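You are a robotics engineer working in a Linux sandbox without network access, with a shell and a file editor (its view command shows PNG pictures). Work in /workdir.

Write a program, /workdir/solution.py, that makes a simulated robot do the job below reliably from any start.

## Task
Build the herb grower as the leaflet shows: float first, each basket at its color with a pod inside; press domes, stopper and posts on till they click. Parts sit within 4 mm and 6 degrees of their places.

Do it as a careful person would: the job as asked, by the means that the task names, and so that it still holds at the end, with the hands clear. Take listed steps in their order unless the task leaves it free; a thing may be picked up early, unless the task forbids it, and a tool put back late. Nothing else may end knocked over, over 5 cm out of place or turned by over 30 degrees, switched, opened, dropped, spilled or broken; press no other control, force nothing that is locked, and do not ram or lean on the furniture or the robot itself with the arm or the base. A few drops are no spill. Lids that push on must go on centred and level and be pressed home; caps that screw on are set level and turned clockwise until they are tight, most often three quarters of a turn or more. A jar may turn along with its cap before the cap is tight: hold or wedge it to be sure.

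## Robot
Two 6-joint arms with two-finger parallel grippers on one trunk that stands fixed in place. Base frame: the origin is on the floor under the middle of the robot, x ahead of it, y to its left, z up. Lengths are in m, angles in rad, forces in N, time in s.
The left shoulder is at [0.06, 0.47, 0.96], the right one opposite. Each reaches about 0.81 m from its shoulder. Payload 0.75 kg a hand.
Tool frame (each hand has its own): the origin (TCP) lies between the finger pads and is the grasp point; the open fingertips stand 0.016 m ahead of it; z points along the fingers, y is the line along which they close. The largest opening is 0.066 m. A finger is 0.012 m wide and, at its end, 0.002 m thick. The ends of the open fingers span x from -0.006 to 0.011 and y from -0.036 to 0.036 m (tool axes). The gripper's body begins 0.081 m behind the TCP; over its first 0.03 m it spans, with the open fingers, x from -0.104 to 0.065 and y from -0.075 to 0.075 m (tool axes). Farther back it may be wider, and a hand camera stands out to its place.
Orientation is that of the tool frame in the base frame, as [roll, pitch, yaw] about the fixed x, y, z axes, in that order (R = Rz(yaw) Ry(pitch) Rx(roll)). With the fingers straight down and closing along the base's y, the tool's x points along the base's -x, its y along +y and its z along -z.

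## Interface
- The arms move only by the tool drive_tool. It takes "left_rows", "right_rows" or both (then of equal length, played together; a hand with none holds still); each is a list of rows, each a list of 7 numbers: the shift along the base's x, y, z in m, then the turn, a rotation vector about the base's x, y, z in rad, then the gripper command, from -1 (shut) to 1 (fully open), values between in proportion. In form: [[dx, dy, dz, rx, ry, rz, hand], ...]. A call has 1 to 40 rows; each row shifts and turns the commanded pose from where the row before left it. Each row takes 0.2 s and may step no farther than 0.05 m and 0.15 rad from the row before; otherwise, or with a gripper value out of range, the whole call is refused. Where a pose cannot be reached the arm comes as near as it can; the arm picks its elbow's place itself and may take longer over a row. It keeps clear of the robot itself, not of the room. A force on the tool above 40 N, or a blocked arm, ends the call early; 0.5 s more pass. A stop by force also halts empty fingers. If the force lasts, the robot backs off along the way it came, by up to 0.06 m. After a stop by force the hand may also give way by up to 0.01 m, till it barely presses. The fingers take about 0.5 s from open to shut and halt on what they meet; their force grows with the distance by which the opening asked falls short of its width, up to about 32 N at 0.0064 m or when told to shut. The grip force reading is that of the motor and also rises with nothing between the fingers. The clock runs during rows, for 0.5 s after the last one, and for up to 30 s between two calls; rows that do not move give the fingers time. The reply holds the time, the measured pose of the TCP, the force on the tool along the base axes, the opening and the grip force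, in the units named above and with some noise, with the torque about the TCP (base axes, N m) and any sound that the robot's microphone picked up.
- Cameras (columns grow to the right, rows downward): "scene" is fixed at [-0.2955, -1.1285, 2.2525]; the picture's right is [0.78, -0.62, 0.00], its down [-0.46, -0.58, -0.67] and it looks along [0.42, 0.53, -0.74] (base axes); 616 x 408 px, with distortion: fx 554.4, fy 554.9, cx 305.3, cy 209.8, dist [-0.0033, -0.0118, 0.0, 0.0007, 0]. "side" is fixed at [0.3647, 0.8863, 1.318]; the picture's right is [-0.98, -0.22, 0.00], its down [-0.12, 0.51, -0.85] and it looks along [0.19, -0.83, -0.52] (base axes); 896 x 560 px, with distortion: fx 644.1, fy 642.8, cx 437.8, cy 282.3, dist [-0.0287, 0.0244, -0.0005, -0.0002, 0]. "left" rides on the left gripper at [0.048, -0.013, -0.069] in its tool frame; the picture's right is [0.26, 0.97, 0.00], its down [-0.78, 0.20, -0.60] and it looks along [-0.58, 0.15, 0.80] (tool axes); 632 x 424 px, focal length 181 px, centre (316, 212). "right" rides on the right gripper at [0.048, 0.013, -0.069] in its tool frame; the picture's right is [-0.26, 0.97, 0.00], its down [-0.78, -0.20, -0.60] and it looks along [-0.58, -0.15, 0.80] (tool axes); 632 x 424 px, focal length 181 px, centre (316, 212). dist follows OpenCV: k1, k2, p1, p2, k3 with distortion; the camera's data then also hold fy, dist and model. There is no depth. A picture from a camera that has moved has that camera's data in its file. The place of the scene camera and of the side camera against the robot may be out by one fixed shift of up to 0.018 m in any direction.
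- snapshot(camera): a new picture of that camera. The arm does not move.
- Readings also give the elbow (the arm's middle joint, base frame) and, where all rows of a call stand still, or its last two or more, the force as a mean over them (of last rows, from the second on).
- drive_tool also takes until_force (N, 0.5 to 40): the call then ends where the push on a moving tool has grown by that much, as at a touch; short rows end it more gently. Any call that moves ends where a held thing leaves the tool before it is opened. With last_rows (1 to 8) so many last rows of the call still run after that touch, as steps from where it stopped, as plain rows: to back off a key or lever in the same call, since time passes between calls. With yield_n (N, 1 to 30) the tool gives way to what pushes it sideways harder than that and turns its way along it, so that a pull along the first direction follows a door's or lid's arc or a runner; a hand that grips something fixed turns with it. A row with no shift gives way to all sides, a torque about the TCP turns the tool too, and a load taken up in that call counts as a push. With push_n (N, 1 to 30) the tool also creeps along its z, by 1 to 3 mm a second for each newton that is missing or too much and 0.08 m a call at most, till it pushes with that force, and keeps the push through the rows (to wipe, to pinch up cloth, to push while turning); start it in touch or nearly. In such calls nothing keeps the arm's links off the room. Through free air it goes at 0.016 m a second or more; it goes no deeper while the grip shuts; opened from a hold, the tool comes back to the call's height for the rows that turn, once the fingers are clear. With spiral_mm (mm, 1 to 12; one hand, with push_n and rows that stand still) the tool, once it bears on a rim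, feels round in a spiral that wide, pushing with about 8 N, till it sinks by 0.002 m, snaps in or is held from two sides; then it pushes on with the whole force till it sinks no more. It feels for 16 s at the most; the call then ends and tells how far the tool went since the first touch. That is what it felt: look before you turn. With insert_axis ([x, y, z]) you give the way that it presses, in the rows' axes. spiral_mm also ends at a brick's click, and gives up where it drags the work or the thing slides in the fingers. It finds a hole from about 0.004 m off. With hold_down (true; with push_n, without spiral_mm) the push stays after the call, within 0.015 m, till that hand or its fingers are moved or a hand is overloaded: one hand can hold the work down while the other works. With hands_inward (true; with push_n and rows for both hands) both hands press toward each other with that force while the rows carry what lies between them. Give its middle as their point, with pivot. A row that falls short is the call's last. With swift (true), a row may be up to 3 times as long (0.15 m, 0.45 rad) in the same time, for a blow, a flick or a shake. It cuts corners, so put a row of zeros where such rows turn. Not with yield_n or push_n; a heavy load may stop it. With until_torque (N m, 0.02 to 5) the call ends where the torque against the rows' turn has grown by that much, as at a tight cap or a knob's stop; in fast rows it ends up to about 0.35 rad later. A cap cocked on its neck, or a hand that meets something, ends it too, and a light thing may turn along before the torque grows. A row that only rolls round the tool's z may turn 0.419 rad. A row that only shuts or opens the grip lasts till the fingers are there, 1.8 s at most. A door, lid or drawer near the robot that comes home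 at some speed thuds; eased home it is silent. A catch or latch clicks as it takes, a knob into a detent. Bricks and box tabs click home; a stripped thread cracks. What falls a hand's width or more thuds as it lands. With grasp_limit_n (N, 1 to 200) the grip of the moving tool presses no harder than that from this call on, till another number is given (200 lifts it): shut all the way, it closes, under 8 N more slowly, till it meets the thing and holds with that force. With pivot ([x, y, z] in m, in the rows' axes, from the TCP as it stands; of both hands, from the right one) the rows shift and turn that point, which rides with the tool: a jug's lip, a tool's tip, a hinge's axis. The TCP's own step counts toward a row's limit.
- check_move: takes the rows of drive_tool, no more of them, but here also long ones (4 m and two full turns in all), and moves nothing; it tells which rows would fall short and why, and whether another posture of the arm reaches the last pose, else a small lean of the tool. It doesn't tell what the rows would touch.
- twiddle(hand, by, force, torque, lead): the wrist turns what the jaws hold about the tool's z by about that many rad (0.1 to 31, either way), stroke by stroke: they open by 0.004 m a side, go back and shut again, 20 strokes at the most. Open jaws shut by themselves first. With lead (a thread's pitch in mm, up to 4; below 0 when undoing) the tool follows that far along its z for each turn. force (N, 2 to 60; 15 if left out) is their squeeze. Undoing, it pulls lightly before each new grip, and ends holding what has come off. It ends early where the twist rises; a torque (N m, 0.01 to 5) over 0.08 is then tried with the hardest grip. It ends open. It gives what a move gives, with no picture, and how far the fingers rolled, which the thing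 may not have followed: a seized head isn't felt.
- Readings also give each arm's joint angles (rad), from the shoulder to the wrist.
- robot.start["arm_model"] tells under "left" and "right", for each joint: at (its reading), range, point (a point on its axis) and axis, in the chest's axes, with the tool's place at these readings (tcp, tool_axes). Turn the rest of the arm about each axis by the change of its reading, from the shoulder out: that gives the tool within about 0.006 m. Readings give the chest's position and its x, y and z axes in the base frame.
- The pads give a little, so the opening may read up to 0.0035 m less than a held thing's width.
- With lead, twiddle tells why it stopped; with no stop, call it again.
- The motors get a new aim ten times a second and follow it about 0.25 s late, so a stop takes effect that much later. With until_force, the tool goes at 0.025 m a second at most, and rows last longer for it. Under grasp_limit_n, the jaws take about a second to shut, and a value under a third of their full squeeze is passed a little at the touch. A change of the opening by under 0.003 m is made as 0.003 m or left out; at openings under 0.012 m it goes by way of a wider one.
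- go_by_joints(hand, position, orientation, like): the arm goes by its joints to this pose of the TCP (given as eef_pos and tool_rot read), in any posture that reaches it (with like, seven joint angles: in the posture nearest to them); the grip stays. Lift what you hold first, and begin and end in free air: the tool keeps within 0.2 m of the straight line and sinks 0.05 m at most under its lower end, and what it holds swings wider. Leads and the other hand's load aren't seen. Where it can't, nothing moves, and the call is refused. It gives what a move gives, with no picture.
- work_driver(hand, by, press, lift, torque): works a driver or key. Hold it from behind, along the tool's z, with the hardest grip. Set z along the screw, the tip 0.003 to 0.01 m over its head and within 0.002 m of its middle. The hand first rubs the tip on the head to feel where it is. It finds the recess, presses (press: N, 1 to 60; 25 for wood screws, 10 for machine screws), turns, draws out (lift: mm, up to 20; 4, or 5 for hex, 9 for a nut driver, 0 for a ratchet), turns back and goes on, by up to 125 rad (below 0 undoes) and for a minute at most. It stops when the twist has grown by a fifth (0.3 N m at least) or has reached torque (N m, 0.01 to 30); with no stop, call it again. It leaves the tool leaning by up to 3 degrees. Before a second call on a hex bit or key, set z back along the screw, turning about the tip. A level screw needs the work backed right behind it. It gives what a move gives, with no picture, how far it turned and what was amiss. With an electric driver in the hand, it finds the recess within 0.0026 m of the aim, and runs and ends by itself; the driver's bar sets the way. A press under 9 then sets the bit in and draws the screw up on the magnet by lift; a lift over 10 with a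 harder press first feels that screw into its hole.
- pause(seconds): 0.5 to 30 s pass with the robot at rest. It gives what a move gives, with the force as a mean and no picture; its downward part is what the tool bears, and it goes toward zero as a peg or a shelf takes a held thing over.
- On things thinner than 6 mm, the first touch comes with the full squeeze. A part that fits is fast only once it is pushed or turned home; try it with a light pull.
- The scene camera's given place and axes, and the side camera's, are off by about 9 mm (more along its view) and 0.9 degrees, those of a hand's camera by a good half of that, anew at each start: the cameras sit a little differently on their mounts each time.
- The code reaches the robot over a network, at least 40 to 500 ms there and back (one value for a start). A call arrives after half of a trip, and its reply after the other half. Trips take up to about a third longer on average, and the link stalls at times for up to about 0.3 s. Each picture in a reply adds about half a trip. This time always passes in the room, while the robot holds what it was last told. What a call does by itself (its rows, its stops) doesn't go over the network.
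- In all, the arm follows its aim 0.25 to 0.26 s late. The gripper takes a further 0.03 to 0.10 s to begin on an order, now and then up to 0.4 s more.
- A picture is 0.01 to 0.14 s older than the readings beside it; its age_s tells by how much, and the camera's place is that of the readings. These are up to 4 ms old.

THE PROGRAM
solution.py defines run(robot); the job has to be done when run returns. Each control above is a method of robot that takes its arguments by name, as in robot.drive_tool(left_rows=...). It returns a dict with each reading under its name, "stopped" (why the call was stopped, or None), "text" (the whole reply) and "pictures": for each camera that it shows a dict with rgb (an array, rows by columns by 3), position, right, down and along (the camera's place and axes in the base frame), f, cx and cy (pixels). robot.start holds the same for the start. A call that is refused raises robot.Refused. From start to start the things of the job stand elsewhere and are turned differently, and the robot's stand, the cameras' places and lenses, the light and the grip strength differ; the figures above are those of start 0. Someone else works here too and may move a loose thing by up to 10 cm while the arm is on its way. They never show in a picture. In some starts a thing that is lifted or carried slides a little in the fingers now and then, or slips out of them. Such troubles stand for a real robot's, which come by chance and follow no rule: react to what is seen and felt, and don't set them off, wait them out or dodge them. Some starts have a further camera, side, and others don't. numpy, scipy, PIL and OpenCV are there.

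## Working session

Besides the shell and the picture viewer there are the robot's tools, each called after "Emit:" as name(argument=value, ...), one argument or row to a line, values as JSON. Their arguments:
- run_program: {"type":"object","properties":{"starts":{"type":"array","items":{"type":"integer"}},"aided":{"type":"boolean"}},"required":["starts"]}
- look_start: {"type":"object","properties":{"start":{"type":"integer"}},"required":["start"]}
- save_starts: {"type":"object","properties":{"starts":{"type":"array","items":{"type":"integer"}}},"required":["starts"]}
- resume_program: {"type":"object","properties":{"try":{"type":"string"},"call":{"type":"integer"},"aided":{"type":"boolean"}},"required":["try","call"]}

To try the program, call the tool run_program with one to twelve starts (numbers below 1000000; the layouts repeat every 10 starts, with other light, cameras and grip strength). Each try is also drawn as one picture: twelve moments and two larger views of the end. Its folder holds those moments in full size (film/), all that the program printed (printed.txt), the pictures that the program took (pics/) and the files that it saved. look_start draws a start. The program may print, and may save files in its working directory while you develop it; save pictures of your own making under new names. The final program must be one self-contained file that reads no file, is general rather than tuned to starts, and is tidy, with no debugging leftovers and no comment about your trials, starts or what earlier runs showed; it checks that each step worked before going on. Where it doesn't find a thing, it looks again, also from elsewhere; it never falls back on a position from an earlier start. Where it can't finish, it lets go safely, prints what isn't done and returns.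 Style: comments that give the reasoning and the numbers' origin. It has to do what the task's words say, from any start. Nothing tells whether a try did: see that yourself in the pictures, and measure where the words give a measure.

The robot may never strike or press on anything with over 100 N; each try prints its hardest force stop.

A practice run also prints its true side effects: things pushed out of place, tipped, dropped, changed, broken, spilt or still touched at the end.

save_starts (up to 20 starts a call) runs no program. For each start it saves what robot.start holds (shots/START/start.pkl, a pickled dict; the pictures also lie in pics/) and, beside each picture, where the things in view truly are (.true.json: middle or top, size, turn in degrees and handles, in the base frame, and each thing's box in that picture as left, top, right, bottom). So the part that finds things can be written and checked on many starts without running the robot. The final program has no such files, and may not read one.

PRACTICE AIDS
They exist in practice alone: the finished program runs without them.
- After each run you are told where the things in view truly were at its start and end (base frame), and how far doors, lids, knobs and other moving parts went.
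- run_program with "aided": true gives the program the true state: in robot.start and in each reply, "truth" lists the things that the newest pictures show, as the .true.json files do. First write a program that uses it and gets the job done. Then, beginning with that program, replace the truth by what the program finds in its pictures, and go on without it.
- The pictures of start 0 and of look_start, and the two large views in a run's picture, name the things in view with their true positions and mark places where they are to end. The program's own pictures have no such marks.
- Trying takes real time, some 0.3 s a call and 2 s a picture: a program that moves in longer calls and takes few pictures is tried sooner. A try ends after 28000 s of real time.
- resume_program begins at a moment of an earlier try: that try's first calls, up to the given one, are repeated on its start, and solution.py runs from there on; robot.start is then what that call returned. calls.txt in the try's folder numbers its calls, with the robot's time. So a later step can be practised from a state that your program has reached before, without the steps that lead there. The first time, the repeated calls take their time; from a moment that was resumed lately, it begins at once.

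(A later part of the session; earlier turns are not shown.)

Emit:
run_program(
  starts=[382,392,384,394,386,396,387,397,380,385,389,381],
  aided=true,
)

```text
start 382: the program ran to its end; ended at 1590 s after 777 calls; force stops 0; side effects: none; picture: runs/021_start382/film.png
truly, at the start (base frame, m): stoneware trough middle [0.572, 0.001, 0.773], turned -133.0 degrees; level float middle [0.649, -0.194, 0.79], turned 100.0 degrees; planting deck middle [0.623, 0.389, 0.761], turned 1.0 degrees; green seed basket middle [0.659, -0.397, 0.781], turned -90.0 degrees; peat pod middle [0.535, -0.359, 0.772], turned -82.0 degrees; purple seed basket middle [0.418, -0.379, 0.754], turned 96.0 degrees; peat pod middle [0.583, -0.327, 0.771], turned -90.0 degrees; yellow seed basket middle [0.735, -0.397, 0.781], turned -90.0 degrees; peat pod middle [0.627, -0.319, 0.771], turned -7.0 degrees; red seed basket middle [0.583, -0.397, 0.781], turned -90.0 degrees; peat pod middle [0.761, -0.341, 0.771], turned 155.0 degrees; lamp bar middle [0.626, 0.282, 0.768], turned 1.0 degrees; humidity dome middle [0.501, -0.282, 0.764], turned 17.0 degrees; humidity dome middle [0.583, -0.26, 0.764], turned -90.0 degrees; humidity dome middle [0.659, -0.26, 0.764], turned -90.0 degrees; humidity dome middle [0.736, -0.283, 0.764], turned -160.0 degrees
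truly, at the end (base frame, m): stoneware trough middle [0.474, 0.021, 0.773], turned -106.0 degrees; level float middle [0.467, -0.084, 0.79], turned -175.0 degrees; planting deck middle [0.475, 0.021, 0.807], turned -106.0 degrees; green seed basket middle [0.511, 0.116, 0.801], turned 29.0 degrees; peat pod middle [0.51, 0.117, 0.8], turned 60.0 degrees; purple seed basket middle [0.495, 0.065, 0.801], turned -1.0 degrees; peat pod middle [0.495, 0.065, 0.8], turned 31.0 degrees; yellow seed basket middle [0.482, 0.016, 0.801], turned -70.0 degrees; peat pod middle [0.482, 0.016, 0.8], turned 75.0 degrees; red seed basket middle [0.468, -0.034, 0.801], turned -56.0 degrees; peat pod middle [0.467, -0.034, 0.8], turned -175.0 degrees; lamp bar middle [0.477, 0.02, 0.938], turned -107.0 degrees; humidity dome middle [0.511, 0.116, 0.834], turned 148.0 degrees; humidity dome middle [0.495, 0.065, 0.834], turned 12.0 degrees; humidity dome middle [0.482, 0.016, 0.834], turned -61.0 degrees; humidity dome middle [0.468, -0.034, 0.834], turned -152.0 degrees

start 392: the program ran to its end; ended at 1733 s after 776 calls; force stops 0; side effects: none; picture: runs/021_start392/film.png
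truly, at the start (base frame, m): stoneware trough middle [0.572, 0.001, 0.773], turned -133.0 degrees; level float middle [0.649, -0.194, 0.79], turned 100.0 degrees; planting deck middle [0.623, 0.39, 0.761], turned 1.0 degrees; green seed basket middle [0.659, -0.397, 0.781], turned -90.0 degrees; peat pod middle [0.535, -0.359, 0.772], turned -82.0 degrees; purple seed basket middle [0.419, -0.379, 0.754], turned 96.0 degrees; peat pod middle [0.583, -0.327, 0.771], turned -90.0 degrees; yellow seed basket middle [0.735, -0.397, 0.781], turned -90.0 degrees; peat pod middle [0.627, -0.319, 0.771], turned -7.0 degrees; red seed basket middle [0.583, -0.397, 0.781], turned -90.0 degrees; peat pod middle [0.761, -0.341, 0.771], turned 155.0 degrees; lamp bar middle [0.625, 0.283, 0.768], turned 1.0 degrees; humidity dome middle [0.501, -0.282, 0.764], turned 17.0 degrees; humidity dome middle [0.583, -0.26, 0.764], turned -90.0 degrees; humidity dome middle [0.659, -0.26, 0.764], turned -90.0 degrees; humidity dome middle [0.736, -0.283, 0.764], turned -160.0 degrees
truly, at the end (base frame, m): stoneware trough middle [0.472, 0.031, 0.773], turned -110.0 degrees; level float middle [0.457, -0.073, 0.79], turned 171.0 degrees; planting deck middle [0.472, 0.031, 0.807], turned -110.0 degrees; green seed basket middle [0.514, 0.122, 0.801], turned -5.0 degrees; peat pod middle [0.515, 0.121, 0.8], turned 63.0 degrees; purple seed basket middle [0.496, 0.073, 0.801], turned -10.0 degrees; peat pod middle [0.496, 0.073, 0.8], turned 24.0 degrees; yellow seed basket middle [0.479, 0.024, 0.801], turned -73.0 degrees; peat pod middle [0.479, 0.025, 0.8], turned 67.0 degrees; red seed basket middle [0.461, -0.024, 0.801], turned -9.0 degrees; peat pod middle [0.46, -0.024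, 0.8], turned -129.0 degrees; lamp bar middle [0.472, 0.029, 0.938], turned -110.0 degrees; humidity dome middle [0.514, 0.122, 0.834], turned 156.0 degrees; humidity dome middle [0.496, 0.073, 0.834], turned 20.0 degrees; humidity dome middle [0.479, 0.024, 0.834], turned -26.0 degrees; humidity dome middle [0.461, -0.024, 0.834], turned -144.0 degrees

start 384: the program ran to its end; ended at 2098 s after 1000 calls; force stops 0; side effects: none; picture: runs/021_start384/film.png
truly, at the start (base frame, m): stoneware trough middle [0.538, 0.169, 0.773], turned -151.0 degrees; level float middle [0.591, -0.038, 0.79], turned -111.0 degrees; planting deck middle [0.571, 0.537, 0.761], turned 0.0 degrees; green seed basket middle [0.609, -0.247, 0.781], turned -90.0 degrees; peat pod middle [0.422, -0.195, 0.771], turned 45.0 degrees; purple seed basket middle [0.457, -0.247, 0.781], turned -90.0 degrees; peat pod middle [0.533, -0.177, 0.771], turned -90.0 degrees; yellow seed basket middle [0.78, -0.281, 0.757], turned -113.0 degrees; peat pod middle [0.585, -0.188, 0.771], turned -7.0 degrees; red seed basket middle [0.533, -0.247, 0.781], turned -90.0 degrees; peat pod middle [0.685, -0.177, 0.771], turned -90.0 degrees; lamp bar middle [0.571, 0.43, 0.768], turned 0.0 degrees; humidity dome middle [0.4, -0.114, 0.762], turned -161.0 degrees; humidity dome middle [0.553, -0.092, 0.764], turned 6.0 degrees; humidity dome middle [0.609, -0.11, 0.764], turned -90.0 degrees; humidity dome middle [0.685, -0.11, 0.764], turned -90.0 degrees
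truly, at the end (base frame, m): stoneware trough middle [0.537, 0.171, 0.773], turned -150.0 degrees; level float middle [0.459, 0.099, 0.79], turned -82.0 degrees; planting deck middle [0.536, 0.17, 0.807], turned -150.0 degrees; green seed basket middle [0.627, 0.213, 0.801], turned 83.0 degrees; peat pod middle [0.628, 0.212, 0.8], turned -41.0 degrees; purple seed basket middle [0.583, 0.187, 0.801], turned -129.0 degrees; peat pod middle [0.582, 0.187, 0.8], turned 80.0 degrees; yellow seed basket middle [0.537, 0.161, 0.801], turned -146.0 degrees; peat pod middle [0.536, 0.16, 0.8], turned 124.0 degrees; red seed basket middle [0.493, 0.135, 0.801], turned 62.0 degrees; peat pod middle [0.494, 0.134, 0.8], turned -113.0 degrees; lamp bar middle [0.537, 0.171, 0.938], turned -149.0 degrees; humidity dome middle [0.627, 0.213, 0.834], turned -93.0 degrees; humidity dome middle [0.583, 0.187, 0.834], turned 76.0 degrees; humidity dome middle [0.537, 0.161, 0.834], turned 5.0 degrees; humidity dome middle [0.493, 0.135, 0.834], turned -28.0 degrees

start 394: the program ran to its end; ended at 2166 s after 1050 calls; force stops 0; side effects: none; picture: runs/021_start394/film.png
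truly, at the start (base frame, m): stoneware trough middle [0.538, 0.169, 0.773], turned -151.0 degrees; level float middle [0.591, -0.038, 0.79], turned -111.0 degrees; planting deck middle [0.571, 0.537, 0.761], turned 0.0 degrees; green seed basket middle [0.609, -0.247, 0.781], turned -90.0 degrees; peat pod middle [0.422, -0.195, 0.771], turned 45.0 degrees; purple seed basket middle [0.457, -0.247, 0.781], turned -90.0 degrees; peat pod middle [0.533, -0.177, 0.771], turned -90.0 degrees; yellow seed basket middle [0.78, -0.282, 0.757], turned -113.0 degrees; peat pod middle [0.585, -0.188, 0.771], turned -7.0 degrees; red seed basket middle [0.533, -0.247, 0.781], turned -90.0 degrees; peat pod middle [0.685, -0.177, 0.771], turned -90.0 degrees; lamp bar middle [0.571, 0.43, 0.768], turned 0.0 degrees; humidity dome middle [0.4, -0.114, 0.762], turned -161.0 degrees; humidity dome middle [0.553, -0.092, 0.764], turned 6.0 degrees; humidity dome middle [0.609, -0.11, 0.764], turned -90.0 degrees; humidity dome middle [0.685, -0.11, 0.764], turned -90.0 degrees
truly, at the end (base frame, m): stoneware trough middle [0.535, 0.172, 0.773], turned -152.0 degrees; level float middle [0.454, 0.104, 0.79], turned -69.0 degrees; planting deck middle [0.536, 0.172, 0.807], turned -152.0 degrees; green seed basket middle [0.629, 0.212, 0.801], turned 78.0 degrees; peat pod middle [0.629, 0.212, 0.8], turned -17.0 degrees; purple seed basket middle [0.583, 0.187, 0.801], turned -139.0 degrees; peat pod middle [0.583, 0.186, 0.8], turned 75.0 degrees; yellow seed basket middle [0.537, 0.163, 0.801], turned 154.0 degrees; peat pod middle [0.537, 0.163, 0.8], turned 13.0 degrees; red seed basket middle [0.49, 0.139, 0.801], turned 129.0 degrees; peat pod middle [0.49, 0.139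, 0.8], turned -67.0 degrees; lamp bar middle [0.537, 0.172, 0.938], turned -152.0 degrees; humidity dome middle [0.629, 0.212, 0.834], turned -94.0 degrees; humidity dome middle [0.583, 0.187, 0.834], turned -15.0 degrees; humidity dome middle [0.537, 0.163, 0.834], turned -130.0 degrees; humidity dome middle [0.49, 0.139, 0.834], turned -26.0 degrees

start 386: the program ran to its end; ended at 2130 s after 983 calls; force stops 1, the hardest at 41 N; side effects: none; picture: runs/021_start386/film.png
truly, at the start (base frame, m): stoneware trough middle [0.551, 0.208, 0.773], turned -132.0 degrees; level float middle [0.558, -0.005, 0.79], turned 153.0 degrees; planting deck middle [0.52, 0.589, 0.761], turned 4.0 degrees; green seed basket middle [0.563, -0.203, 0.781], turned -89.0 degrees; peat pod middle [0.383, -0.147, 0.771], turned 168.0 degrees; purple seed basket middle [0.411, -0.205, 0.781], turned -89.0 degrees; peat pod middle [0.486, -0.134, 0.771], turned -89.0 degrees; yellow seed basket middle [0.639, -0.202, 0.781], turned -89.0 degrees; peat pod middle [0.562, -0.133, 0.771], turned -89.0 degrees; red seed basket middle [0.487, -0.204, 0.781], turned -89.0 degrees; peat pod middle [0.638, -0.132, 0.771], turned -89.0 degrees; lamp bar middle [0.528, 0.482, 0.768], turned 4.0 degrees; humidity dome middle [0.38, -0.08, 0.764], turned -129.0 degrees; humidity dome middle [0.485, -0.067, 0.764], turned -89.0 degrees; humidity dome middle [0.561, -0.066, 0.764], turned -89.0 degrees; humidity dome middle [0.653, -0.034, 0.764], turned 32.0 degrees
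truly, at the end (base frame, m): stoneware trough middle [0.551, 0.209, 0.773], turned -131.0 degrees; level float middle [0.5, 0.116, 0.79], turned -157.0 degrees; planting deck middle [0.551, 0.208, 0.807], turned -131.0 degrees; green seed basket middle [0.624, 0.278, 0.801], turned -123.0 degrees; peat pod middle [0.623, 0.277, 0.8], turned 38.0 degrees; purple seed basket middle [0.589, 0.239, 0.801], turned -27.0 degrees; peat pod middle [0.589, 0.24, 0.8], turned 116.0 degrees; yellow seed basket middle [0.554, 0.201, 0.801], turned 172.0 degrees; peat pod middle [0.554, 0.201, 0.8], turned -44.0 degrees; red seed basket middle [0.521, 0.16, 0.801], turned -23.0 degrees; peat pod middle [0.522, 0.16, 0.8], turned -33.0 degrees; lamp bar middle [0.552, 0.208, 0.938], turned -131.0 degrees; humidity dome middle [0.624, 0.278, 0.834], turned -37.0 degrees; humidity dome middle [0.589, 0.239, 0.834], turned 62.0 degrees; humidity dome middle [0.554, 0.201, 0.834], turned 180.0 degrees; humidity dome middle [0.521, 0.16, 0.834], turned 81.0 degrees

start 396: the program ran to its end; ended at 2258 s after 1032 calls; force stops 0; side effects: none; picture: runs/021_start396/film.png
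truly, at the start (base frame, m): stoneware trough middle [0.551, 0.208, 0.773], turned -132.0 degrees; level float middle [0.558, -0.005, 0.79], turned 153.0 degrees; planting deck middle [0.52, 0.589, 0.761], turned 4.0 degrees; green seed basket middle [0.563, -0.203, 0.781], turned -89.0 degrees; peat pod middle [0.383, -0.147, 0.771], turned 168.0 degrees; purple seed basket middle [0.411, -0.205, 0.781], turned -89.0 degrees; peat pod middle [0.486, -0.134, 0.771], turned -89.0 degrees; yellow seed basket middle [0.639, -0.202, 0.781], turned -89.0 degrees; peat pod middle [0.562, -0.133, 0.771], turned -89.0 degrees; red seed basket middle [0.487, -0.204, 0.781], turned -89.0 degrees; peat pod middle [0.638, -0.132, 0.771], turned -89.0 degrees; lamp bar middle [0.528, 0.482, 0.768], turned 4.0 degrees; humidity dome middle [0.38, -0.08, 0.764], turned -129.0 degrees; humidity dome middle [0.485, -0.067, 0.764], turned -89.0 degrees; humidity dome middle [0.561, -0.066, 0.764], turned -89.0 degrees; humidity dome middle [0.653, -0.034, 0.764], turned 32.0 degrees
truly, at the end (base frame, m): stoneware trough middle [0.549, 0.21, 0.773], turned -130.0 degrees; level float middle [0.499, 0.117, 0.79], turned -157.0 degrees; planting deck middle [0.549, 0.21, 0.807], turned -130.0 degrees; green seed basket middle [0.619, 0.28, 0.801], turned 174.0 degrees; peat pod middle [0.619, 0.28, 0.8], turned 36.0 degrees; purple seed basket middle [0.587, 0.241, 0.801], turned -26.0 degrees; peat pod middle [0.587, 0.241, 0.8], turned 118.0 degrees; yellow seed basket middle [0.553, 0.201, 0.801], turned -24.0 degrees; peat pod middle [0.552, 0.201, 0.8], turned -31.0 degrees; red seed basket middle [0.519, 0.163, 0.801], turned -23.0 degrees; peat pod middle [0.518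, 0.163, 0.8], turned 24.0 degrees; lamp bar middle [0.549, 0.209, 0.938], turned -130.0 degrees; humidity dome middle [0.619, 0.28, 0.834], turned -54.0 degrees; humidity dome middle [0.587, 0.241, 0.834], turned 79.0 degrees; humidity dome middle [0.553, 0.201, 0.834], turned -46.0 degrees; humidity dome middle [0.519, 0.163, 0.834], turned 78.0 degrees

start 387: the program ran to its end; ended at 2252 s after 1009 calls; force stops 0; side effects: none; picture: runs/021_start387/film.png
truly, at the start (base frame, m): stoneware trough middle [0.502, 0.202, 0.773], turned -26.0 degrees; level float middle [0.562, 0.067, 0.753], turned 27.0 degrees; planting deck middle [0.522, 0.588, 0.761], turned 1.0 degrees; green seed basket middle [0.559, -0.202, 0.781], turned -90.0 degrees; peat pod middle [0.409, -0.056, 0.771], turned 96.0 degrees; purple seed basket middle [0.407, -0.201, 0.781], turned -90.0 degrees; peat pod middle [0.457, -0.121, 0.771], turned 44.0 degrees; yellow seed basket middle [0.727, -0.263, 0.757], turned -116.0 degrees; peat pod middle [0.511, -0.125, 0.771], turned -130.0 degrees; red seed basket middle [0.483, -0.202, 0.781], turned -90.0 degrees; peat pod middle [0.668, -0.141, 0.771], turned -116.0 degrees; lamp bar middle [0.524, 0.481, 0.768], turned 1.0 degrees; humidity dome middle [0.349, -0.073, 0.762], turned -15.0 degrees; humidity dome middle [0.484, -0.065, 0.764], turned -90.0 degrees; humidity dome middle [0.56, -0.065, 0.764], turned -90.0 degrees; humidity dome middle [0.661, -0.036, 0.764], turned -170.0 degrees
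truly, at the end (base frame, m): stoneware trough middle [0.5, 0.203, 0.773], turned -25.0 degrees; level float middle [0.602, 0.178, 0.79], turned -92.0 degrees; planting deck middle [0.501, 0.202, 0.807], turned -26.0 degrees; green seed basket middle [0.413, 0.252, 0.801], turned 79.0 degrees; peat pod middle [0.461, 0.229, 0.8], turned -103.0 degrees; purple seed basket middle [0.461, 0.229, 0.801], turned 74.0 degrees; peat pod middle [0.413, 0.251, 0.8], turned 167.0 degrees; yellow seed basket middle [0.508, 0.207, 0.801], turned 115.0 degrees; peat pod middle [0.508, 0.206, 0.8], turned 29.0 degrees; red seed basket middle [0.555, 0.185, 0.801], turned -174.0 degrees; peat pod middle [0.556, 0.186, 0.8], turned 149.0 degrees; lamp bar middle [0.501, 0.202, 0.938], turned -25.0 degrees; humidity dome middle [0.413, 0.252, 0.834], turned 19.0 degrees; humidity dome middle [0.461, 0.229, 0.834], turned 62.0 degrees; humidity dome middle [0.508, 0.207, 0.834], turned 63.0 degrees; humidity dome middle [0.555, 0.185, 0.834], turned 128.0 degrees

start 397: the program ran to its end; ended at 2135 s after 1058 calls; force stops 0; side effects: none; picture: runs/021_start397/film.png
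truly, at the start (base frame, m): stoneware trough middle [0.502, 0.202, 0.773], turned -26.0 degrees; level float middle [0.562, 0.067, 0.753], turned 27.0 degrees; planting deck middle [0.522, 0.588, 0.761], turned 1.0 degrees; green seed basket middle [0.559, -0.202, 0.781], turned -90.0 degrees; peat pod middle [0.409, -0.056, 0.771], turned 96.0 degrees; purple seed basket middle [0.407, -0.201, 0.781], turned -90.0 degrees; peat pod middle [0.457, -0.122, 0.771], turned 44.0 degrees; yellow seed basket middle [0.727, -0.263, 0.757], turned -116.0 degrees; peat pod middle [0.511, -0.125, 0.771], turned -130.0 degrees; red seed basket middle [0.483, -0.202, 0.781], turned -90.0 degrees; peat pod middle [0.668, -0.141, 0.771], turned -116.0 degrees; lamp bar middle [0.525, 0.481, 0.768], turned 1.0 degrees; humidity dome middle [0.349, -0.073, 0.762], turned -15.0 degrees; humidity dome middle [0.484, -0.065, 0.764], turned -90.0 degrees; humidity dome middle [0.56, -0.065, 0.764], turned -90.0 degrees; humidity dome middle [0.661, -0.036, 0.764], turned -170.0 degrees
truly, at the end (base frame, m): stoneware trough middle [0.501, 0.202, 0.773], turned -26.0 degrees; level float middle [0.604, 0.178, 0.79], turned -97.0 degrees; planting deck middle [0.501, 0.203, 0.807], turned -26.0 degrees; green seed basket middle [0.415, 0.253, 0.801], turned 80.0 degrees; peat pod middle [0.461, 0.231, 0.8], turned -101.0 degrees; purple seed basket middle [0.462, 0.231, 0.801], turned 78.0 degrees; peat pod middle [0.416, 0.253, 0.8], turned -157.0 degrees; yellow seed basket middle [0.509, 0.209, 0.801], turned 103.0 degrees; peat pod middle [0.509, 0.209, 0.8], turned 19.0 degrees; red seed basket middle [0.555, 0.185, 0.801], turned -160.0 degrees; peat pod middle [0.555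, 0.185, 0.8], turned 170.0 degrees; lamp bar middle [0.501, 0.202, 0.938], turned -25.0 degrees; humidity dome middle [0.415, 0.253, 0.834], turned 3.0 degrees; humidity dome middle [0.462, 0.231, 0.834], turned 62.0 degrees; humidity dome middle [0.509, 0.209, 0.834], turned 55.0 degrees; humidity dome middle [0.555, 0.185, 0.834], turned 132.0 degrees

start 380: the program ran to its end; ended at 2391 s after 1163 calls; force stops 0; side effects: none; picture: runs/021_start380/film.png
truly, at the start (base frame, m): stoneware trough middle [0.559, 0.074, 0.773], turned 27.0 degrees; level float middle [0.561, -0.13, 0.79], turned -98.0 degrees; planting deck middle [0.571, 0.437, 0.761], turned 0.0 degrees; green seed basket middle [0.665, -0.387, 0.769], turned -19.0 degrees; peat pod middle [0.457, -0.257, 0.771], turned -90.0 degrees; purple seed basket middle [0.457, -0.327, 0.781], turned -90.0 degrees; peat pod middle [0.533, -0.257, 0.771], turned -90.0 degrees; yellow seed basket middle [0.769, -0.345, 0.758], turned -129.0 degrees; peat pod middle [0.581, -0.26, 0.771], turned 80.0 degrees; red seed basket middle [0.533, -0.327, 0.781], turned -90.0 degrees; peat pod middle [0.685, -0.257, 0.771], turned -90.0 degrees; lamp bar middle [0.571, 0.33, 0.768], turned 0.0 degrees; humidity dome middle [0.457, -0.19, 0.764], turned -90.0 degrees; humidity dome middle [0.533, -0.19, 0.764], turned -90.0 degrees; humidity dome middle [0.609, -0.19, 0.764], turned -90.0 degrees; humidity dome middle [0.719, -0.176, 0.764], turned 108.0 degrees
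truly, at the end (base frame, m): stoneware trough middle [0.497, 0.132, 0.773], turned 25.0 degrees; level float middle [0.581, 0.195, 0.79], turned -5.0 degrees; planting deck middle [0.497, 0.133, 0.807], turned 24.0 degrees; green seed basket middle [0.403, 0.098, 0.801], turned -161.0 degrees; peat pod middle [0.403, 0.097, 0.8], turned 113.0 degrees; purple seed basket middle [0.451, 0.12, 0.801], turned -162.0 degrees; peat pod middle [0.451, 0.119, 0.8], turned -133.0 degrees; yellow seed basket middle [0.499, 0.141, 0.801], turned -138.0 degrees; peat pod middle [0.498, 0.141, 0.8], turned -89.0 degrees; red seed basket middle [0.546, 0.163, 0.801], turned -58.0 degrees; peat pod middle [0.546, 0.162, 0.8], turned -28.0 degrees; lamp bar middle [0.498, 0.132, 0.938], turned 25.0 degrees; humidity dome middle [0.403, 0.098, 0.834], turned 100.0 degrees; humidity dome middle [0.451, 0.12, 0.834], turned 109.0 degrees; humidity dome middle [0.499, 0.141, 0.834], turned -120.0 degrees; humidity dome middle [0.546, 0.163, 0.834], turned 139.0 degrees

start 385: the program ran to its end; ended at 2195 s after 973 calls; force stops 0; side effects: none; picture: runs/021_start385/film.png
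truly, at the start (base frame, m): stoneware trough middle [0.591, 0.194, 0.773], turned -157.0 degrees; level float middle [0.65, -0.059, 0.79], turned -90.0 degrees; planting deck middle [0.571, 0.537, 0.761], turned 0.0 degrees; green seed basket middle [0.613, -0.251, 0.781], turned -90.0 degrees; peat pod middle [0.488, -0.181, 0.771], turned 48.0 degrees; purple seed basket middle [0.461, -0.252, 0.781], turned -90.0 degrees; peat pod middle [0.537, -0.182, 0.771], turned -90.0 degrees; yellow seed basket middle [0.689, -0.251, 0.781], turned -90.0 degrees; peat pod middle [0.613, -0.181, 0.771], turned -90.0 degrees; red seed basket middle [0.537, -0.252, 0.781], turned -90.0 degrees; peat pod middle [0.689, -0.181, 0.771], turned -90.0 degrees; lamp bar middle [0.571, 0.43, 0.768], turned 0.0 degrees; humidity dome middle [0.427, -0.083, 0.764], turned -67.0 degrees; humidity dome middle [0.536, -0.115, 0.764], turned -90.0 degrees; humidity dome middle [0.612, -0.114, 0.764], turned -90.0 degrees; humidity dome middle [0.688, -0.114, 0.764], turned -90.0 degrees
truly, at the end (base frame, m): stoneware trough middle [0.525, 0.209, 0.773], turned -156.0 degrees; level float middle [0.441, 0.146, 0.79], turned -66.0 degrees; planting deck middle [0.526, 0.208, 0.807], turned -156.0 degrees; green seed basket middle [0.622, 0.241, 0.801], turned 39.0 degrees; peat pod middle [0.621, 0.241, 0.8], turned 159.0 degrees; purple seed basket middle [0.574, 0.22, 0.801], turned -4.0 degrees; peat pod middle [0.574, 0.22, 0.8], turned -44.0 degrees; yellow seed basket middle [0.526, 0.199, 0.801], turned -54.0 degrees; peat pod middle [0.526, 0.199, 0.8], turned -61.0 degrees; red seed basket middle [0.478, 0.179, 0.801], turned -49.0 degrees; peat pod middle [0.479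, 0.179, 0.8], turned -63.0 degrees; lamp bar middle [0.525, 0.208, 0.938], turned -156.0 degrees; humidity dome middle [0.622, 0.241, 0.834], turned 72.0 degrees; humidity dome middle [0.574, 0.22, 0.834], turned -73.0 degrees; humidity dome middle [0.526, 0.199, 0.834], turned -51.0 degrees; humidity dome middle [0.478, 0.179, 0.834], turned -1.0 degrees

start 389: the program ran to its end; ended at 2141 s after 1033 calls; force stops 0; side effects: none; picture: runs/021_start389/film.png
truly, at the start (base frame, m): stoneware trough middle [0.489, 0.088, 0.773], turned 44.0 degrees; level float middle [0.581, -0.145, 0.79], turned -80.0 degrees; planting deck middle [0.571, 0.437, 0.761], turned 0.0 degrees; green seed basket middle [0.602, -0.355, 0.781], turned -91.0 degrees; peat pod middle [0.451, -0.282, 0.771], turned -91.0 degrees; purple seed basket middle [0.45, -0.352, 0.781], turned -91.0 degrees; peat pod middle [0.527, -0.283, 0.771], turned -91.0 degrees; yellow seed basket middle [0.756, -0.324, 0.758], turned 139.0 degrees; peat pod middle [0.603, -0.285, 0.771], turned -91.0 degrees; red seed basket middle [0.526, -0.353, 0.781], turned -91.0 degrees; peat pod middle [0.714, -0.306, 0.771], turned 128.0 degrees; lamp bar middle [0.571, 0.33, 0.768], turned 0.0 degrees; humidity dome middle [0.467, -0.226, 0.764], turned 161.0 degrees; humidity dome middle [0.529, -0.216, 0.764], turned -91.0 degrees; humidity dome middle [0.605, -0.218, 0.764], turned -91.0 degrees; humidity dome middle [0.681, -0.219, 0.764], turned -91.0 degrees
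truly, at the end (base frame, m): stoneware trough middle [0.479, 0.106, 0.773], turned 31.0 degrees; level float middle [0.556, 0.176, 0.79], turned -17.0 degrees; planting deck middle [0.48, 0.106, 0.807], turned 30.0 degrees; green seed basket middle [0.39, 0.063, 0.801], turned -7.0 degrees; peat pod middle [0.389, 0.063, 0.8], turned -17.0 degrees; purple seed basket middle [0.435, 0.088, 0.801], turned 149.0 degrees; peat pod middle [0.435, 0.088, 0.8], turned 126.0 degrees; yellow seed basket middle [0.48, 0.114, 0.801], turned 137.0 degrees; peat pod middle [0.481, 0.114, 0.8], turned 121.0 degrees; red seed basket middle [0.525, 0.141, 0.801], turned -179.0 degrees; peat pod middle [0.525, 0.14, 0.8], turned -131.0 degrees; lamp bar middle [0.481, 0.105, 0.938], turned 31.0 degrees; humidity dome middle [0.39, 0.063, 0.834], turned -125.0 degrees; humidity dome middle [0.435, 0.088, 0.834], turned 118.0 degrees; humidity dome middle [0.48, 0.114, 0.834], turned 114.0 degrees; humidity dome middle [0.525, 0.141, 0.834], turned -30.0 degrees

start 381: the program ran to its end; ended at 2312 s after 1094 calls; force stops 0; side effects: none; picture: runs/021_start381/film.png
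truly, at the start (base frame, m): stoneware trough middle [0.497, 0.064, 0.773], turned -37.0 degrees; level float middle [0.62, -0.147, 0.79], turned 109.0 degrees; planting deck middle [0.571, 0.437, 0.761], turned 0.0 degrees; green seed basket middle [0.609, -0.347, 0.781], turned -90.0 degrees; peat pod middle [0.412, -0.271, 0.771], turned -2.0 degrees; purple seed basket middle [0.457, -0.347, 0.781], turned -90.0 degrees; peat pod middle [0.496, -0.291, 0.771], turned -178.0 degrees; yellow seed basket middle [0.685, -0.347, 0.781], turned -90.0 degrees; peat pod middle [0.609, -0.277, 0.771], turned -90.0 degrees; red seed basket middle [0.533, -0.347, 0.781], turned -90.0 degrees; peat pod middle [0.724, -0.28, 0.771], turned 167.0 degrees; lamp bar middle [0.571, 0.33, 0.768], turned 0.0 degrees; humidity dome middle [0.457, -0.21, 0.764], turned -90.0 degrees; humidity dome middle [0.533, -0.21, 0.764], turned -90.0 degrees; humidity dome middle [0.609, -0.21, 0.764], turned -90.0 degrees; humidity dome middle [0.685, -0.21, 0.764], turned -90.0 degrees
truly, at the end (base frame, m): stoneware trough middle [0.473, 0.112, 0.773], turned 4.0 degrees; level float middle [0.575, 0.141, 0.79], turned 172.0 degrees; planting deck middle [0.473, 0.111, 0.807], turned 4.0 degrees; green seed basket middle [0.372, 0.111, 0.801], turned 113.0 degrees; peat pod middle [0.372, 0.111, 0.8], turned -175.0 degrees; purple seed basket middle [0.425, 0.116, 0.801], turned 109.0 degrees; peat pod middle [0.425, 0.116, 0.8], turned 12.0 degrees; yellow seed basket middle [0.476, 0.119, 0.801], turned -114.0 degrees; peat pod middle [0.477, 0.12, 0.8], turned -146.0 degrees; red seed basket middle [0.528, 0.124, 0.801], turned -53.0 degrees; peat pod middle [0.528, 0.124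, 0.8], turned -179.0 degrees; lamp bar middle [0.474, 0.113, 0.938], turned 5.0 degrees; humidity dome middle [0.372, 0.111, 0.834], turned 90.0 degrees; humidity dome middle [0.425, 0.116, 0.834], turned 85.0 degrees; humidity dome middle [0.476, 0.119, 0.834], turned 124.0 degrees; humidity dome middle [0.528, 0.124, 0.834], turned -76.0 degrees
```

```bash
cd /workdir && for d in runs/021_start*; do echo "$d snaps $(grep -c 'heard:.*snap' $d/out.txt) thud $(grep -c 'heard:.*thud' $d/out.txt) pop $(grep -c 'heard:.*pop' $d/out.txt) | $(grep TROUBLE $d/out.txt | cut -d' ' -f1,3- | tr '\n' ';' | cut -c1-420)"; cat $d/printed.txt | head -3; done
```

```text
runs/021_start380 snaps 7 thud 0 pop 0 | 1888 the dome does not go in;
runs/021_start381 snaps 7 thud 0 pop 0 | 1277 the fingers did not close well on the pod;1302 the fingers did not close well on the pod;1343 the fingers did not close well on the pod;1380 the fingers did not close well on the pod;
runs/021_start382 snaps 7 thud 0 pop 0 | 176 the trough is not where it was;376 the red basket is not where it was;387 the red basket is not where it was;399 the red basket is not where it was;410 the red basket is not where it was;
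runs/021_start384 snaps 7 thud 0 pop 0 | 790 the yellow basket has slipped out;
runs/021_start385 snaps 7 thud 0 pop 0 | 148 the trough is not where it was;
runs/021_start386 snaps 7 thud 0 pop 0 | 1702 the stopper is not where it was;1773 the stopper is not where it was;
runs/021_start387 snaps 7 thud 0 pop 0 | 
runs/021_start389 snaps 7 thud 0 pop 0 | 365 the deck is not where it was;706 the right arm was stopped on its way (stopped in row 20 (right hand): the held thing left the tool; the commanded pose is now the measured one);1234 the pod is not where it was;1244 no hand can get at the pod;1733 the fingers did not close well on the dome;2018 the trough is not in its place;
runs/021_start392 snaps 7 thud 0 pop 0 | 
runs/021_start394 snaps 7 thud 0 pop 0 | 1113 the pod is not where it was;
runs/021_start396 snaps 7 thud 0 pop 0 | 1516 the dome is not where it was;
runs/021_start397 snaps 7 thud 0 pop 0 | 
```

```bash
cd /workdir && echo 381; awk '$1>=1255 && $1<=1440' runs/021_start381/out.txt | grep -v '!' | cut -c1-150 | head -70; echo; echo 382; awk '$1>=355 && $1<=425' runs/021_start382/out.txt | cut -c1-150 | grep -v '!' | head -40
```

```text
381
1261 locate pod 0.86 0.78 lean 0.59 [ 726.7 -278.8  773.4] [-0.3  0.   0.8]
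1261   [138] inspect
1261   [138] inspect
1261 confirm dome 0.52 1 [ 0.3  2.  -1.1] [ 0.   0.  -0.4]
1261 pick pod right 3.38
1266 confirm pod 0.84 0.67 [-0.4  0.1 -0. ] [ 0.   0.  -0.1]
1266   [139] hover
1273 down [  5.6  -1.6   7.3   5.9 -19.2  -8.9] tilt 30.0
1277 TROUBLE the fingers did not close well on the pod
1282 locate pod 0.9 0.62 lean 1.29 [ 726.4 -278.5  772.8] [ 0.1  0.2 -0.6]
1282   [141] inspect
1282   [141] inspect
1282 confirm dome 0.57 1 [-0.1  0.5 -0.2] [ 0.   0.  -0.2]
1282 pick pod right 3.38
1286 confirm pod 0.84 0.59 [0.4 0.2 0.1] [ 0.   0.  -0.2]
1286   [142] hover
1293 down [-1.9 -0.5 -4.5 -1.4  4.7  2.6] tilt 30.0
1296 down [-1.7 -1.6 -5.9 -3.2  5.7 -6. ] tilt 30.0
1298 down [ -3.4  -1.1 -11.5  -4.7   8.9   3.4] tilt 30.0
1302 TROUBLE the fingers did not close well on the pod
1309 locate pod 0.88 0.74 lean 0.51 [ 726.8 -278.6  773. ] [-0.  -0.2  0.2]
1309   [144] inspect
1309   [144] inspect
1309 confirm dome 0.65 1 [ 0.9  1.  -1.1] [0.  0.  0.1]
1309 pick pod right 3.43
1313 confirm pod 0.81 0.59 [-0.5  0.1 -0. ] [ 0.  0. -0.]
1313   [145] hover
1320 down [ 1.4  0.4  3.5  3.3 -8.5 -0.4] tilt 30.0
1322 down [-1.1 -0.3 -3.9 -0.2  1.9 -0.2] tilt 30.0
1325 down [-3.3 -1.1 -7.6 -2.   7.7  0. ] tilt 30.0
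1328 down [-1.8 -1.  -4.1 -3.1  4.2 -0.4] tilt 30.0
1331 down [-3.7 -0.3 -8.1  1.6 10.9 -0.3] tilt 30.0
1334 down [-2.5 -0.1 -6.5  1.1  8.8  1.2] tilt 30.0
1337 down [-3.1 -0.5 -8.2  0.6 12.5 -2.6] tilt 30.0
1340 down [-3.  -2.3 -9.4 -8.4  4.3 -3. ] tilt 30.0
1343 TROUBLE the fingers did not close well on the pod
1350 locate pod 0.87 0.72 lean 0.75 [ 726.6 -278.6  773.5] [ 0.2 -0.   0.5]
1350   [147] inspect
1350   [147] inspect
1350 confirm dome 0.56 1 [0.4 0.3 0.2] [ 0.   0.  -0.1]
1350 pick pod right 3.43
1354 confirm pod 0.82 0.61 [-0.3 -0.2 -0. ] [ 0.   0.  -0.4]
1354   [148] hover
1359 down [-2.7 -1.5 -4.6 -3.   2.9 -1.7] tilt 30.0
1362 down [-3.5 -1.4 -6.   0.   6.9 -3.9] tilt 30.0
1365 down [-3.4 -1.7 -7.3 -5.5  6.   2. ] tilt 30.0
1368 down [-0.8 -0.4 -4.6  3.5 -0.2 -6. ] tilt 30.0
1370 down [-0.8 -0.6 -4.5 -1.4  0.9  1.9] tilt 30.0
1373 down [-3.9 -1.  -7.2 -2.5 13.   1.7] tilt 30.0
1376 down [ -5.2  -1.5 -12.9  -3.3  15.    0.3] tilt 30.0
1380 TROUBLE the fingers did not close well on the pod
1386 locate pod 0.91 0.73 lean 1.36 [ 726.9 -278.6  772.8] [ 0.5  0.1 -0.7]
1386   [150] inspect
1386   [150] inspect
1386 confirm dome 0.7 1 [ 0.5 -0.9 -0.3] [ 0.  0. -0.]
1386 pick pod right 3.32
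1395 confirm pod 0.82 0.55 [ 0.1 -0.1 -0. ] [ 0.   0.  -0.1]
1395   [151] hover
1401 down [-1.2  0.4 -1.6  2.8 -3.5  0.8] tilt 30.0
1404 down [ 0.2  0.9 -1.2  1.6 -3.8  1.5] tilt 30.0
1406 shut pod 23.5 24.5 7.0 [ 0.1  0.8 -1.6  0.8 -4.3  0.3]
1408 in hand pod 0 0.82 0.66 first 0.82 0.66 [-0.3  0.1  0. ] [-0.   0.   0.1] w 23.5
1408   [152] held
1408 picked pod askew False False -1.0 0.82
1408 place pod right False 2.37
1414 in hand pod 0 0.78 0.7 first 0.78 0.7 [-0.3  0.  -0.2] [ 0.  -0.   0.1] w 23.5
1414   [153] held
1417 lower 3.0 3.63 [ 0.1 -1.5  3.6 -3.4 -2.1  1.6] [0.1, 3.0, 3.5]
1418 lower -2.5 -0.27 [ 1.6 -0.5 -0.3  2.5 -1.8  3.9] [-8.6, -12.5, 3.9]
1418 set down [ 1.6 -0.5 -0.3  2.5 -1.8  3.9] [426.    8.  740.8]

382
366 locate red basket 0.64 0.81 lean 2.07 [ 587.5 -398.9  784.9] [-0.7  1.3  4.4]
366   [47] inspect
366   [47] inspect
366 confirm green basket 0.93 0.8 [0.7 0.2 0.7] [ 0.   0.  -1.6]
366 confirm pod 0.86 0.62 [ 1.1  0.4 -1.1] [ 0.   0.  -0.2]
366 confirm pod 0.89 0.58 [ 0.8  0.1 -0.1] [ 0.   0.  -0.2]
366 confirm pod 0.86 0.37 [2.  0.2 0.3] [ 0.   0.  -0.1]
366 pick red basket right 1.13
376 confirm red basket 0.5 0.79 [ 0.3  0.1 -0. ] [ 0.   0.  -0.3]
376   [48] hover
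376 TROUBLE the red basket is not where it was
382 locate red basket 0.77 0.84 lean 0.89 [ 586.7 -399.4  779.9] [-1.1 -0.6 -4.9]
382   [50] inspect
382   [50] inspect
382 confirm green basket 0.95 0.8 [-0.3  0.1  0.2] [ 0.   0.  -0.6]
382 confirm pod 0.9 0.65 [-0.5 -0.2  0.5] [ 0.   0.  -0.5]
382 confirm pod 0.79 0.53 [-0.4 -0.  -0.1] [0.  0.  0.1]
382 confirm pod 0.84 0.56 [-0.7 -0.2 -0.4] [ 0.   0.  -0.3]
382 pick red basket right 1.13
387 confirm red basket 0.55 0.81 [ 0.4  0.4 -0. ] [0.  0.  0.5]
387   [51] hover
387 TROUBLE the red basket is not where it was
394 locate red basket 0.76 0.79 lean 0.62 [ 587.1 -398.7  780.6] [0.  0.4 0.7]
394   [53] inspect
394   [53] inspect
394 confirm green basket 0.95 0.82 [ 0.2  0.1 -0.2] [ 0.   0.  -0.6]
394 confirm pod 0.9 0.69 [ 0.1  0.1 -0. ] [ 0.   0.  -0.5]
394 confirm pod 0.75 0.46 [-0.1  0.1  0. ] [0. 0. 0.]
394 confirm pod 0.85 0.57 [-0.1  0.1 -0. ] [ 0.   0.  -0.1]
394 pick red basket right 1.13
399 confirm red basket 0.48 0.79 [0.4 0.7 0.2] [ 0.  0. -1.]
399   [54] hover
399 TROUBLE the red basket is not where it was
405 locate red basket 0.76 0.82 lean 1.04 [ 587.1 -398.6  780.3] [ 0.   0.  -0.3]
405   [56] inspect
405   [56] inspect
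405 confirm green basket 0.95 0.79 [0.1 0.2 0. ] [ 0.   0.  -0.2]
405 confirm pod 0.91 0.72 [ 0.  -0.1 -0.1] [ 0.   0.  -0.5]
405 confirm pod 0.75 0.46 [ 0.1 -0.2 -0. ] [0. 0. 0.]
405 confirm pod 0.86 0.55 [ 0.1 -0.1 -0.1] [0. 0. 0.]
```

```bash
cd /workdir && echo 386; grep -n -i -B14 -A8 'force' runs/021_start386/out.txt | cut -c1-170 | head -50; echo 389;  awk '$1>=1215 && $1<=1290' runs/021_start389/out.txt | cut -c1-170 | head -40; cat dev/tr.py; cat src/dev_log.py
```

```text
386
743-1710   [189] inspect
744-1710   [189] inspect
745-1710 pick stopper left 4.22
746-1717 confirm stopper 0.89 0.88 [-0.4  0.3 -0.2] [ 0.2 -0.3 -0.9]
747-1717   [190] hover
748-1724 down [ 1.  -1.7  2.4  1.8 -0.6  2.1] tilt 14.98
749-1726 down [-0.6  0.5 -2.1 -1.1 -5.1  3.2] tilt 14.98
750-1728 shut stopper 28.2 29.4 32.3 [-0.8  0.6 -4.2 -1.2 -5.3  3.2]
751-1730 in hand stopper 0 0.86 0.86 first 0.86 0.86 [-0.7 -0.  -0.8] [-0.   0.   0.1] w 28.2
752-1730   [191] held
753-1730 picked stopper askew False False -1.2 0.86
754-1730 place stopper left False 3.36
755-1746 in hand stopper 3 0.81 0.81 first 0.52 0.8 [ 0.3  0.  -0. ] [  0.2 -11.8   0.3] w 28.2
756-1746   [192] held
757:1751    ! 800 stopped in row 5 (left hand): the force on the tool passed its limit at 41 N (the readings are from after the stop); the commanded pose is now the measu
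758-1751 lower 3.0 18.76 [  3.1   1.3  18.8 -10.5  10.5  14.7] [-0.4, -0.7, 4.2]
759-1751 set down [  3.1   1.3  18.8 -10.5  10.5  14.7] [378.  520.  746.3]
760-1757 confirm stopper 0.51 0.0 [ 3.  -0.3  0.1] [ 0.  -0.   0.2]
761-1757   [193] set down
762-1768 locate stopper 0.71 0.84 lean 29.2 [358.5 522.5 758.6] [-22.6   1.4   1.3]
763-1768   [195] inspect
764-1768   [195] inspect
765-1768 pick stopper left 1.21
389
1229 locate pod 0.89 0.59 lean 0.18 [410.8 -38.6 764.9] [-0.4 -0.1  2. ]
1229   [147] inspect
1229   [147] inspect
1229 confirm stopper 0.92 0.86 [-0.1  0.1  0.1] [ 0.   0.  -0.4]
1229 pick pod left 1.18
1234 confirm pod 0.34 0.02 [-0.1  1.7  0.1] [ 0.   0.  -0.1]
1234   [148] hover
1234 TROUBLE the pod is not where it was
1244 locate pod 0.66 0.25 lean 86.29 [432.1  14.8 753.7] [ 21.3  53.4 -11.1]
1244   [150] inspect
1244   [150] inspect
1244 confirm stopper 0.93 0.87 [-0.   0.1  0.1] [ 0.   0.  -0.5]
1244 improvise pod [  5.  -1.  -1.   9.  -6.   6. -67.  54.] -7.0
1244 improvise pod [38.  4. -0.  9. 97. 31. 90. 54.] -5.6
1244 TROUBLE no hand can get at the pod
1266 locate pod 0.52 0.47 lean 92.88 [479.7 -34.3 752.2] [ 47.5 -49.1  -1.6]
1266   [152] inspect
1266   [152] inspect
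1266 confirm stopper 0.9 0.86 [-0.5  0.1  0.2] [ 0.   0.  -0.7]
1266 pick pod right 6.67
1282 locate pod 0.81 0.73 lean 86.77 [507.2 -30.3 751.1] [27.5  4.  -1. ]
1282   [154] inspect
1282   [154] inspect
1282 confirm stopper 0.92 0.85 [ 0.5  0.1 -1.4] [ 0.  0. -0.]
1282 pick pod right 4.7
1287 confirm pod 0.86 0.68 [-0.2  0.4  0.1] [ 0.2 -1.   0.3]
1287   [155] hover
# trace: out.txt lines interleaved with the truth of a thing relative to a base. tr.py RUN t0 t1 thing base [grep]
import sys,re; sys.path.insert(0,'/workdir'); import util, numpy as np
def trace(run,t0,t1,name,base,pat='',near=None):
    d='/workdir/runs/'+run; L=util.calls(d); t=0; T={}
    for nm,kw,rep in L:
        t=rep.get('time_s',t)
        if rep.get('truth'): T[round(t)]=rep['truth']
    for l in open(d+'/out.txt'):
        m=re.match(r'(\d+) ',l)
        if not m or not t0<=int(m[1])<=t1 or not re.search(pat,l): continue
        tr=T.get(int(m[1]),[]); B=[x for x in tr if base in x['name']]; A=[x for x in tr if name in x['name']]; s=''
        if A and B:
            a,b=min(((a,b) for a in A for b in B),key=lambda p:np.linalg.norm(np.subtract(p[0]['centre'],p[1]['centre'])+(1 if near is None else 0)*0)) if near is None else (min(A,key=lambda a:np.linalg.norm(np.subtract(a['centre'][:2],near))),B[0])
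            y=np.radians(b['yaw']); v=np.subtract(a['centre'],b['centre'])*1000; c,sn=np.cos(y),np.sin(y)
            s=f"TRUE {c*v[0]+sn*v[1]:.1f} {-sn*v[0]+c*v[1]:.1f} {v[2]:.0f} yaw {(a['yaw']-b['yaw']+180)%360-180:.0f} tilt {a['tilt']} z{[round(z*1000) for z in a['foot_top_z']]}" if name in('deck','lamp') else f"TRUE {v.round()} tilt {a['tilt']} at {np.round(np.array(a['centre'])*1000)}"
        print(l.strip()[:125],' ',s)
if __name__=='__main__':
    a=sys.argv; trace(a[1],int(a[2]),int(a[3]),a[4],a[5],a[6] if len(a)>6 else '',eval(a[7]) if len(a)>7 else None)


import pickle as _pickle, time as _time
np.set_printoptions(precision=1,suppress=True,linewidth=220)
_D={}
def say(*a):
    if 'out' not in _D: _D['out']=open('out.txt','w')
    print(f"{_D.get('t',0):.0f}",*[round(float(x),2) if isinstance(x,(float,np.floating)) else x for x in a],file=_D['out'],flush=True)
def note(tag,view,things,room):
    if 'notes' not in _D: _D['notes']=open('notes.pkl','wb')
    say(f'  [{_D["pics"]}]',tag)
    _pickle.dump(dict(tag=tag,pic=_D['pics'],t=_D['t'],errors=view.arm.errors,paints=view.arm.paints,read=view.read,things=[(t.name,t.pose) for t in things],room=[(t.name,t.pose) for t in room.things],table=room.table),_D['notes']); _D['notes'].flush()
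class Log:
    def __init__(s,robot):
        s.r=robot; s.start=robot.start; s.Refused=robot.Refused; s.f=open('log.pkl','wb'); s.n=0; s.put('start',{},robot.start); _D['pics']=-1
    def put(s,name,kw,r):
        r=dict(r); r['pictures']={c:{k:v for k,v in p.items() if k!='rgb'} for c,p in r.get('pictures',{}).items()}; r['wall']=_time.time(); r['cpu']=_time.process_time()
        _pickle.dump((name,kw,r),s.f); s.f.flush(); _D['t']=r.get('time_s',_D.get('t',0))
        if name=='snapshot': _D['pics']+=1
        extra=[l for l in r.get('text','').split('\n') if name not in('start','snapshot') and l and not l.startswith(('time_s','left_','right_','chest','left joints allow','right joints allow','stops so far'))]
        if extra: say('   !',s.n,' | '.join(extra)[:300])
    def __getattr__(s,name):
        def f(**kw):
            r=getattr(s.r,name)(**kw); s.n+=1; s.put(name,kw,r); return r
        return f
```

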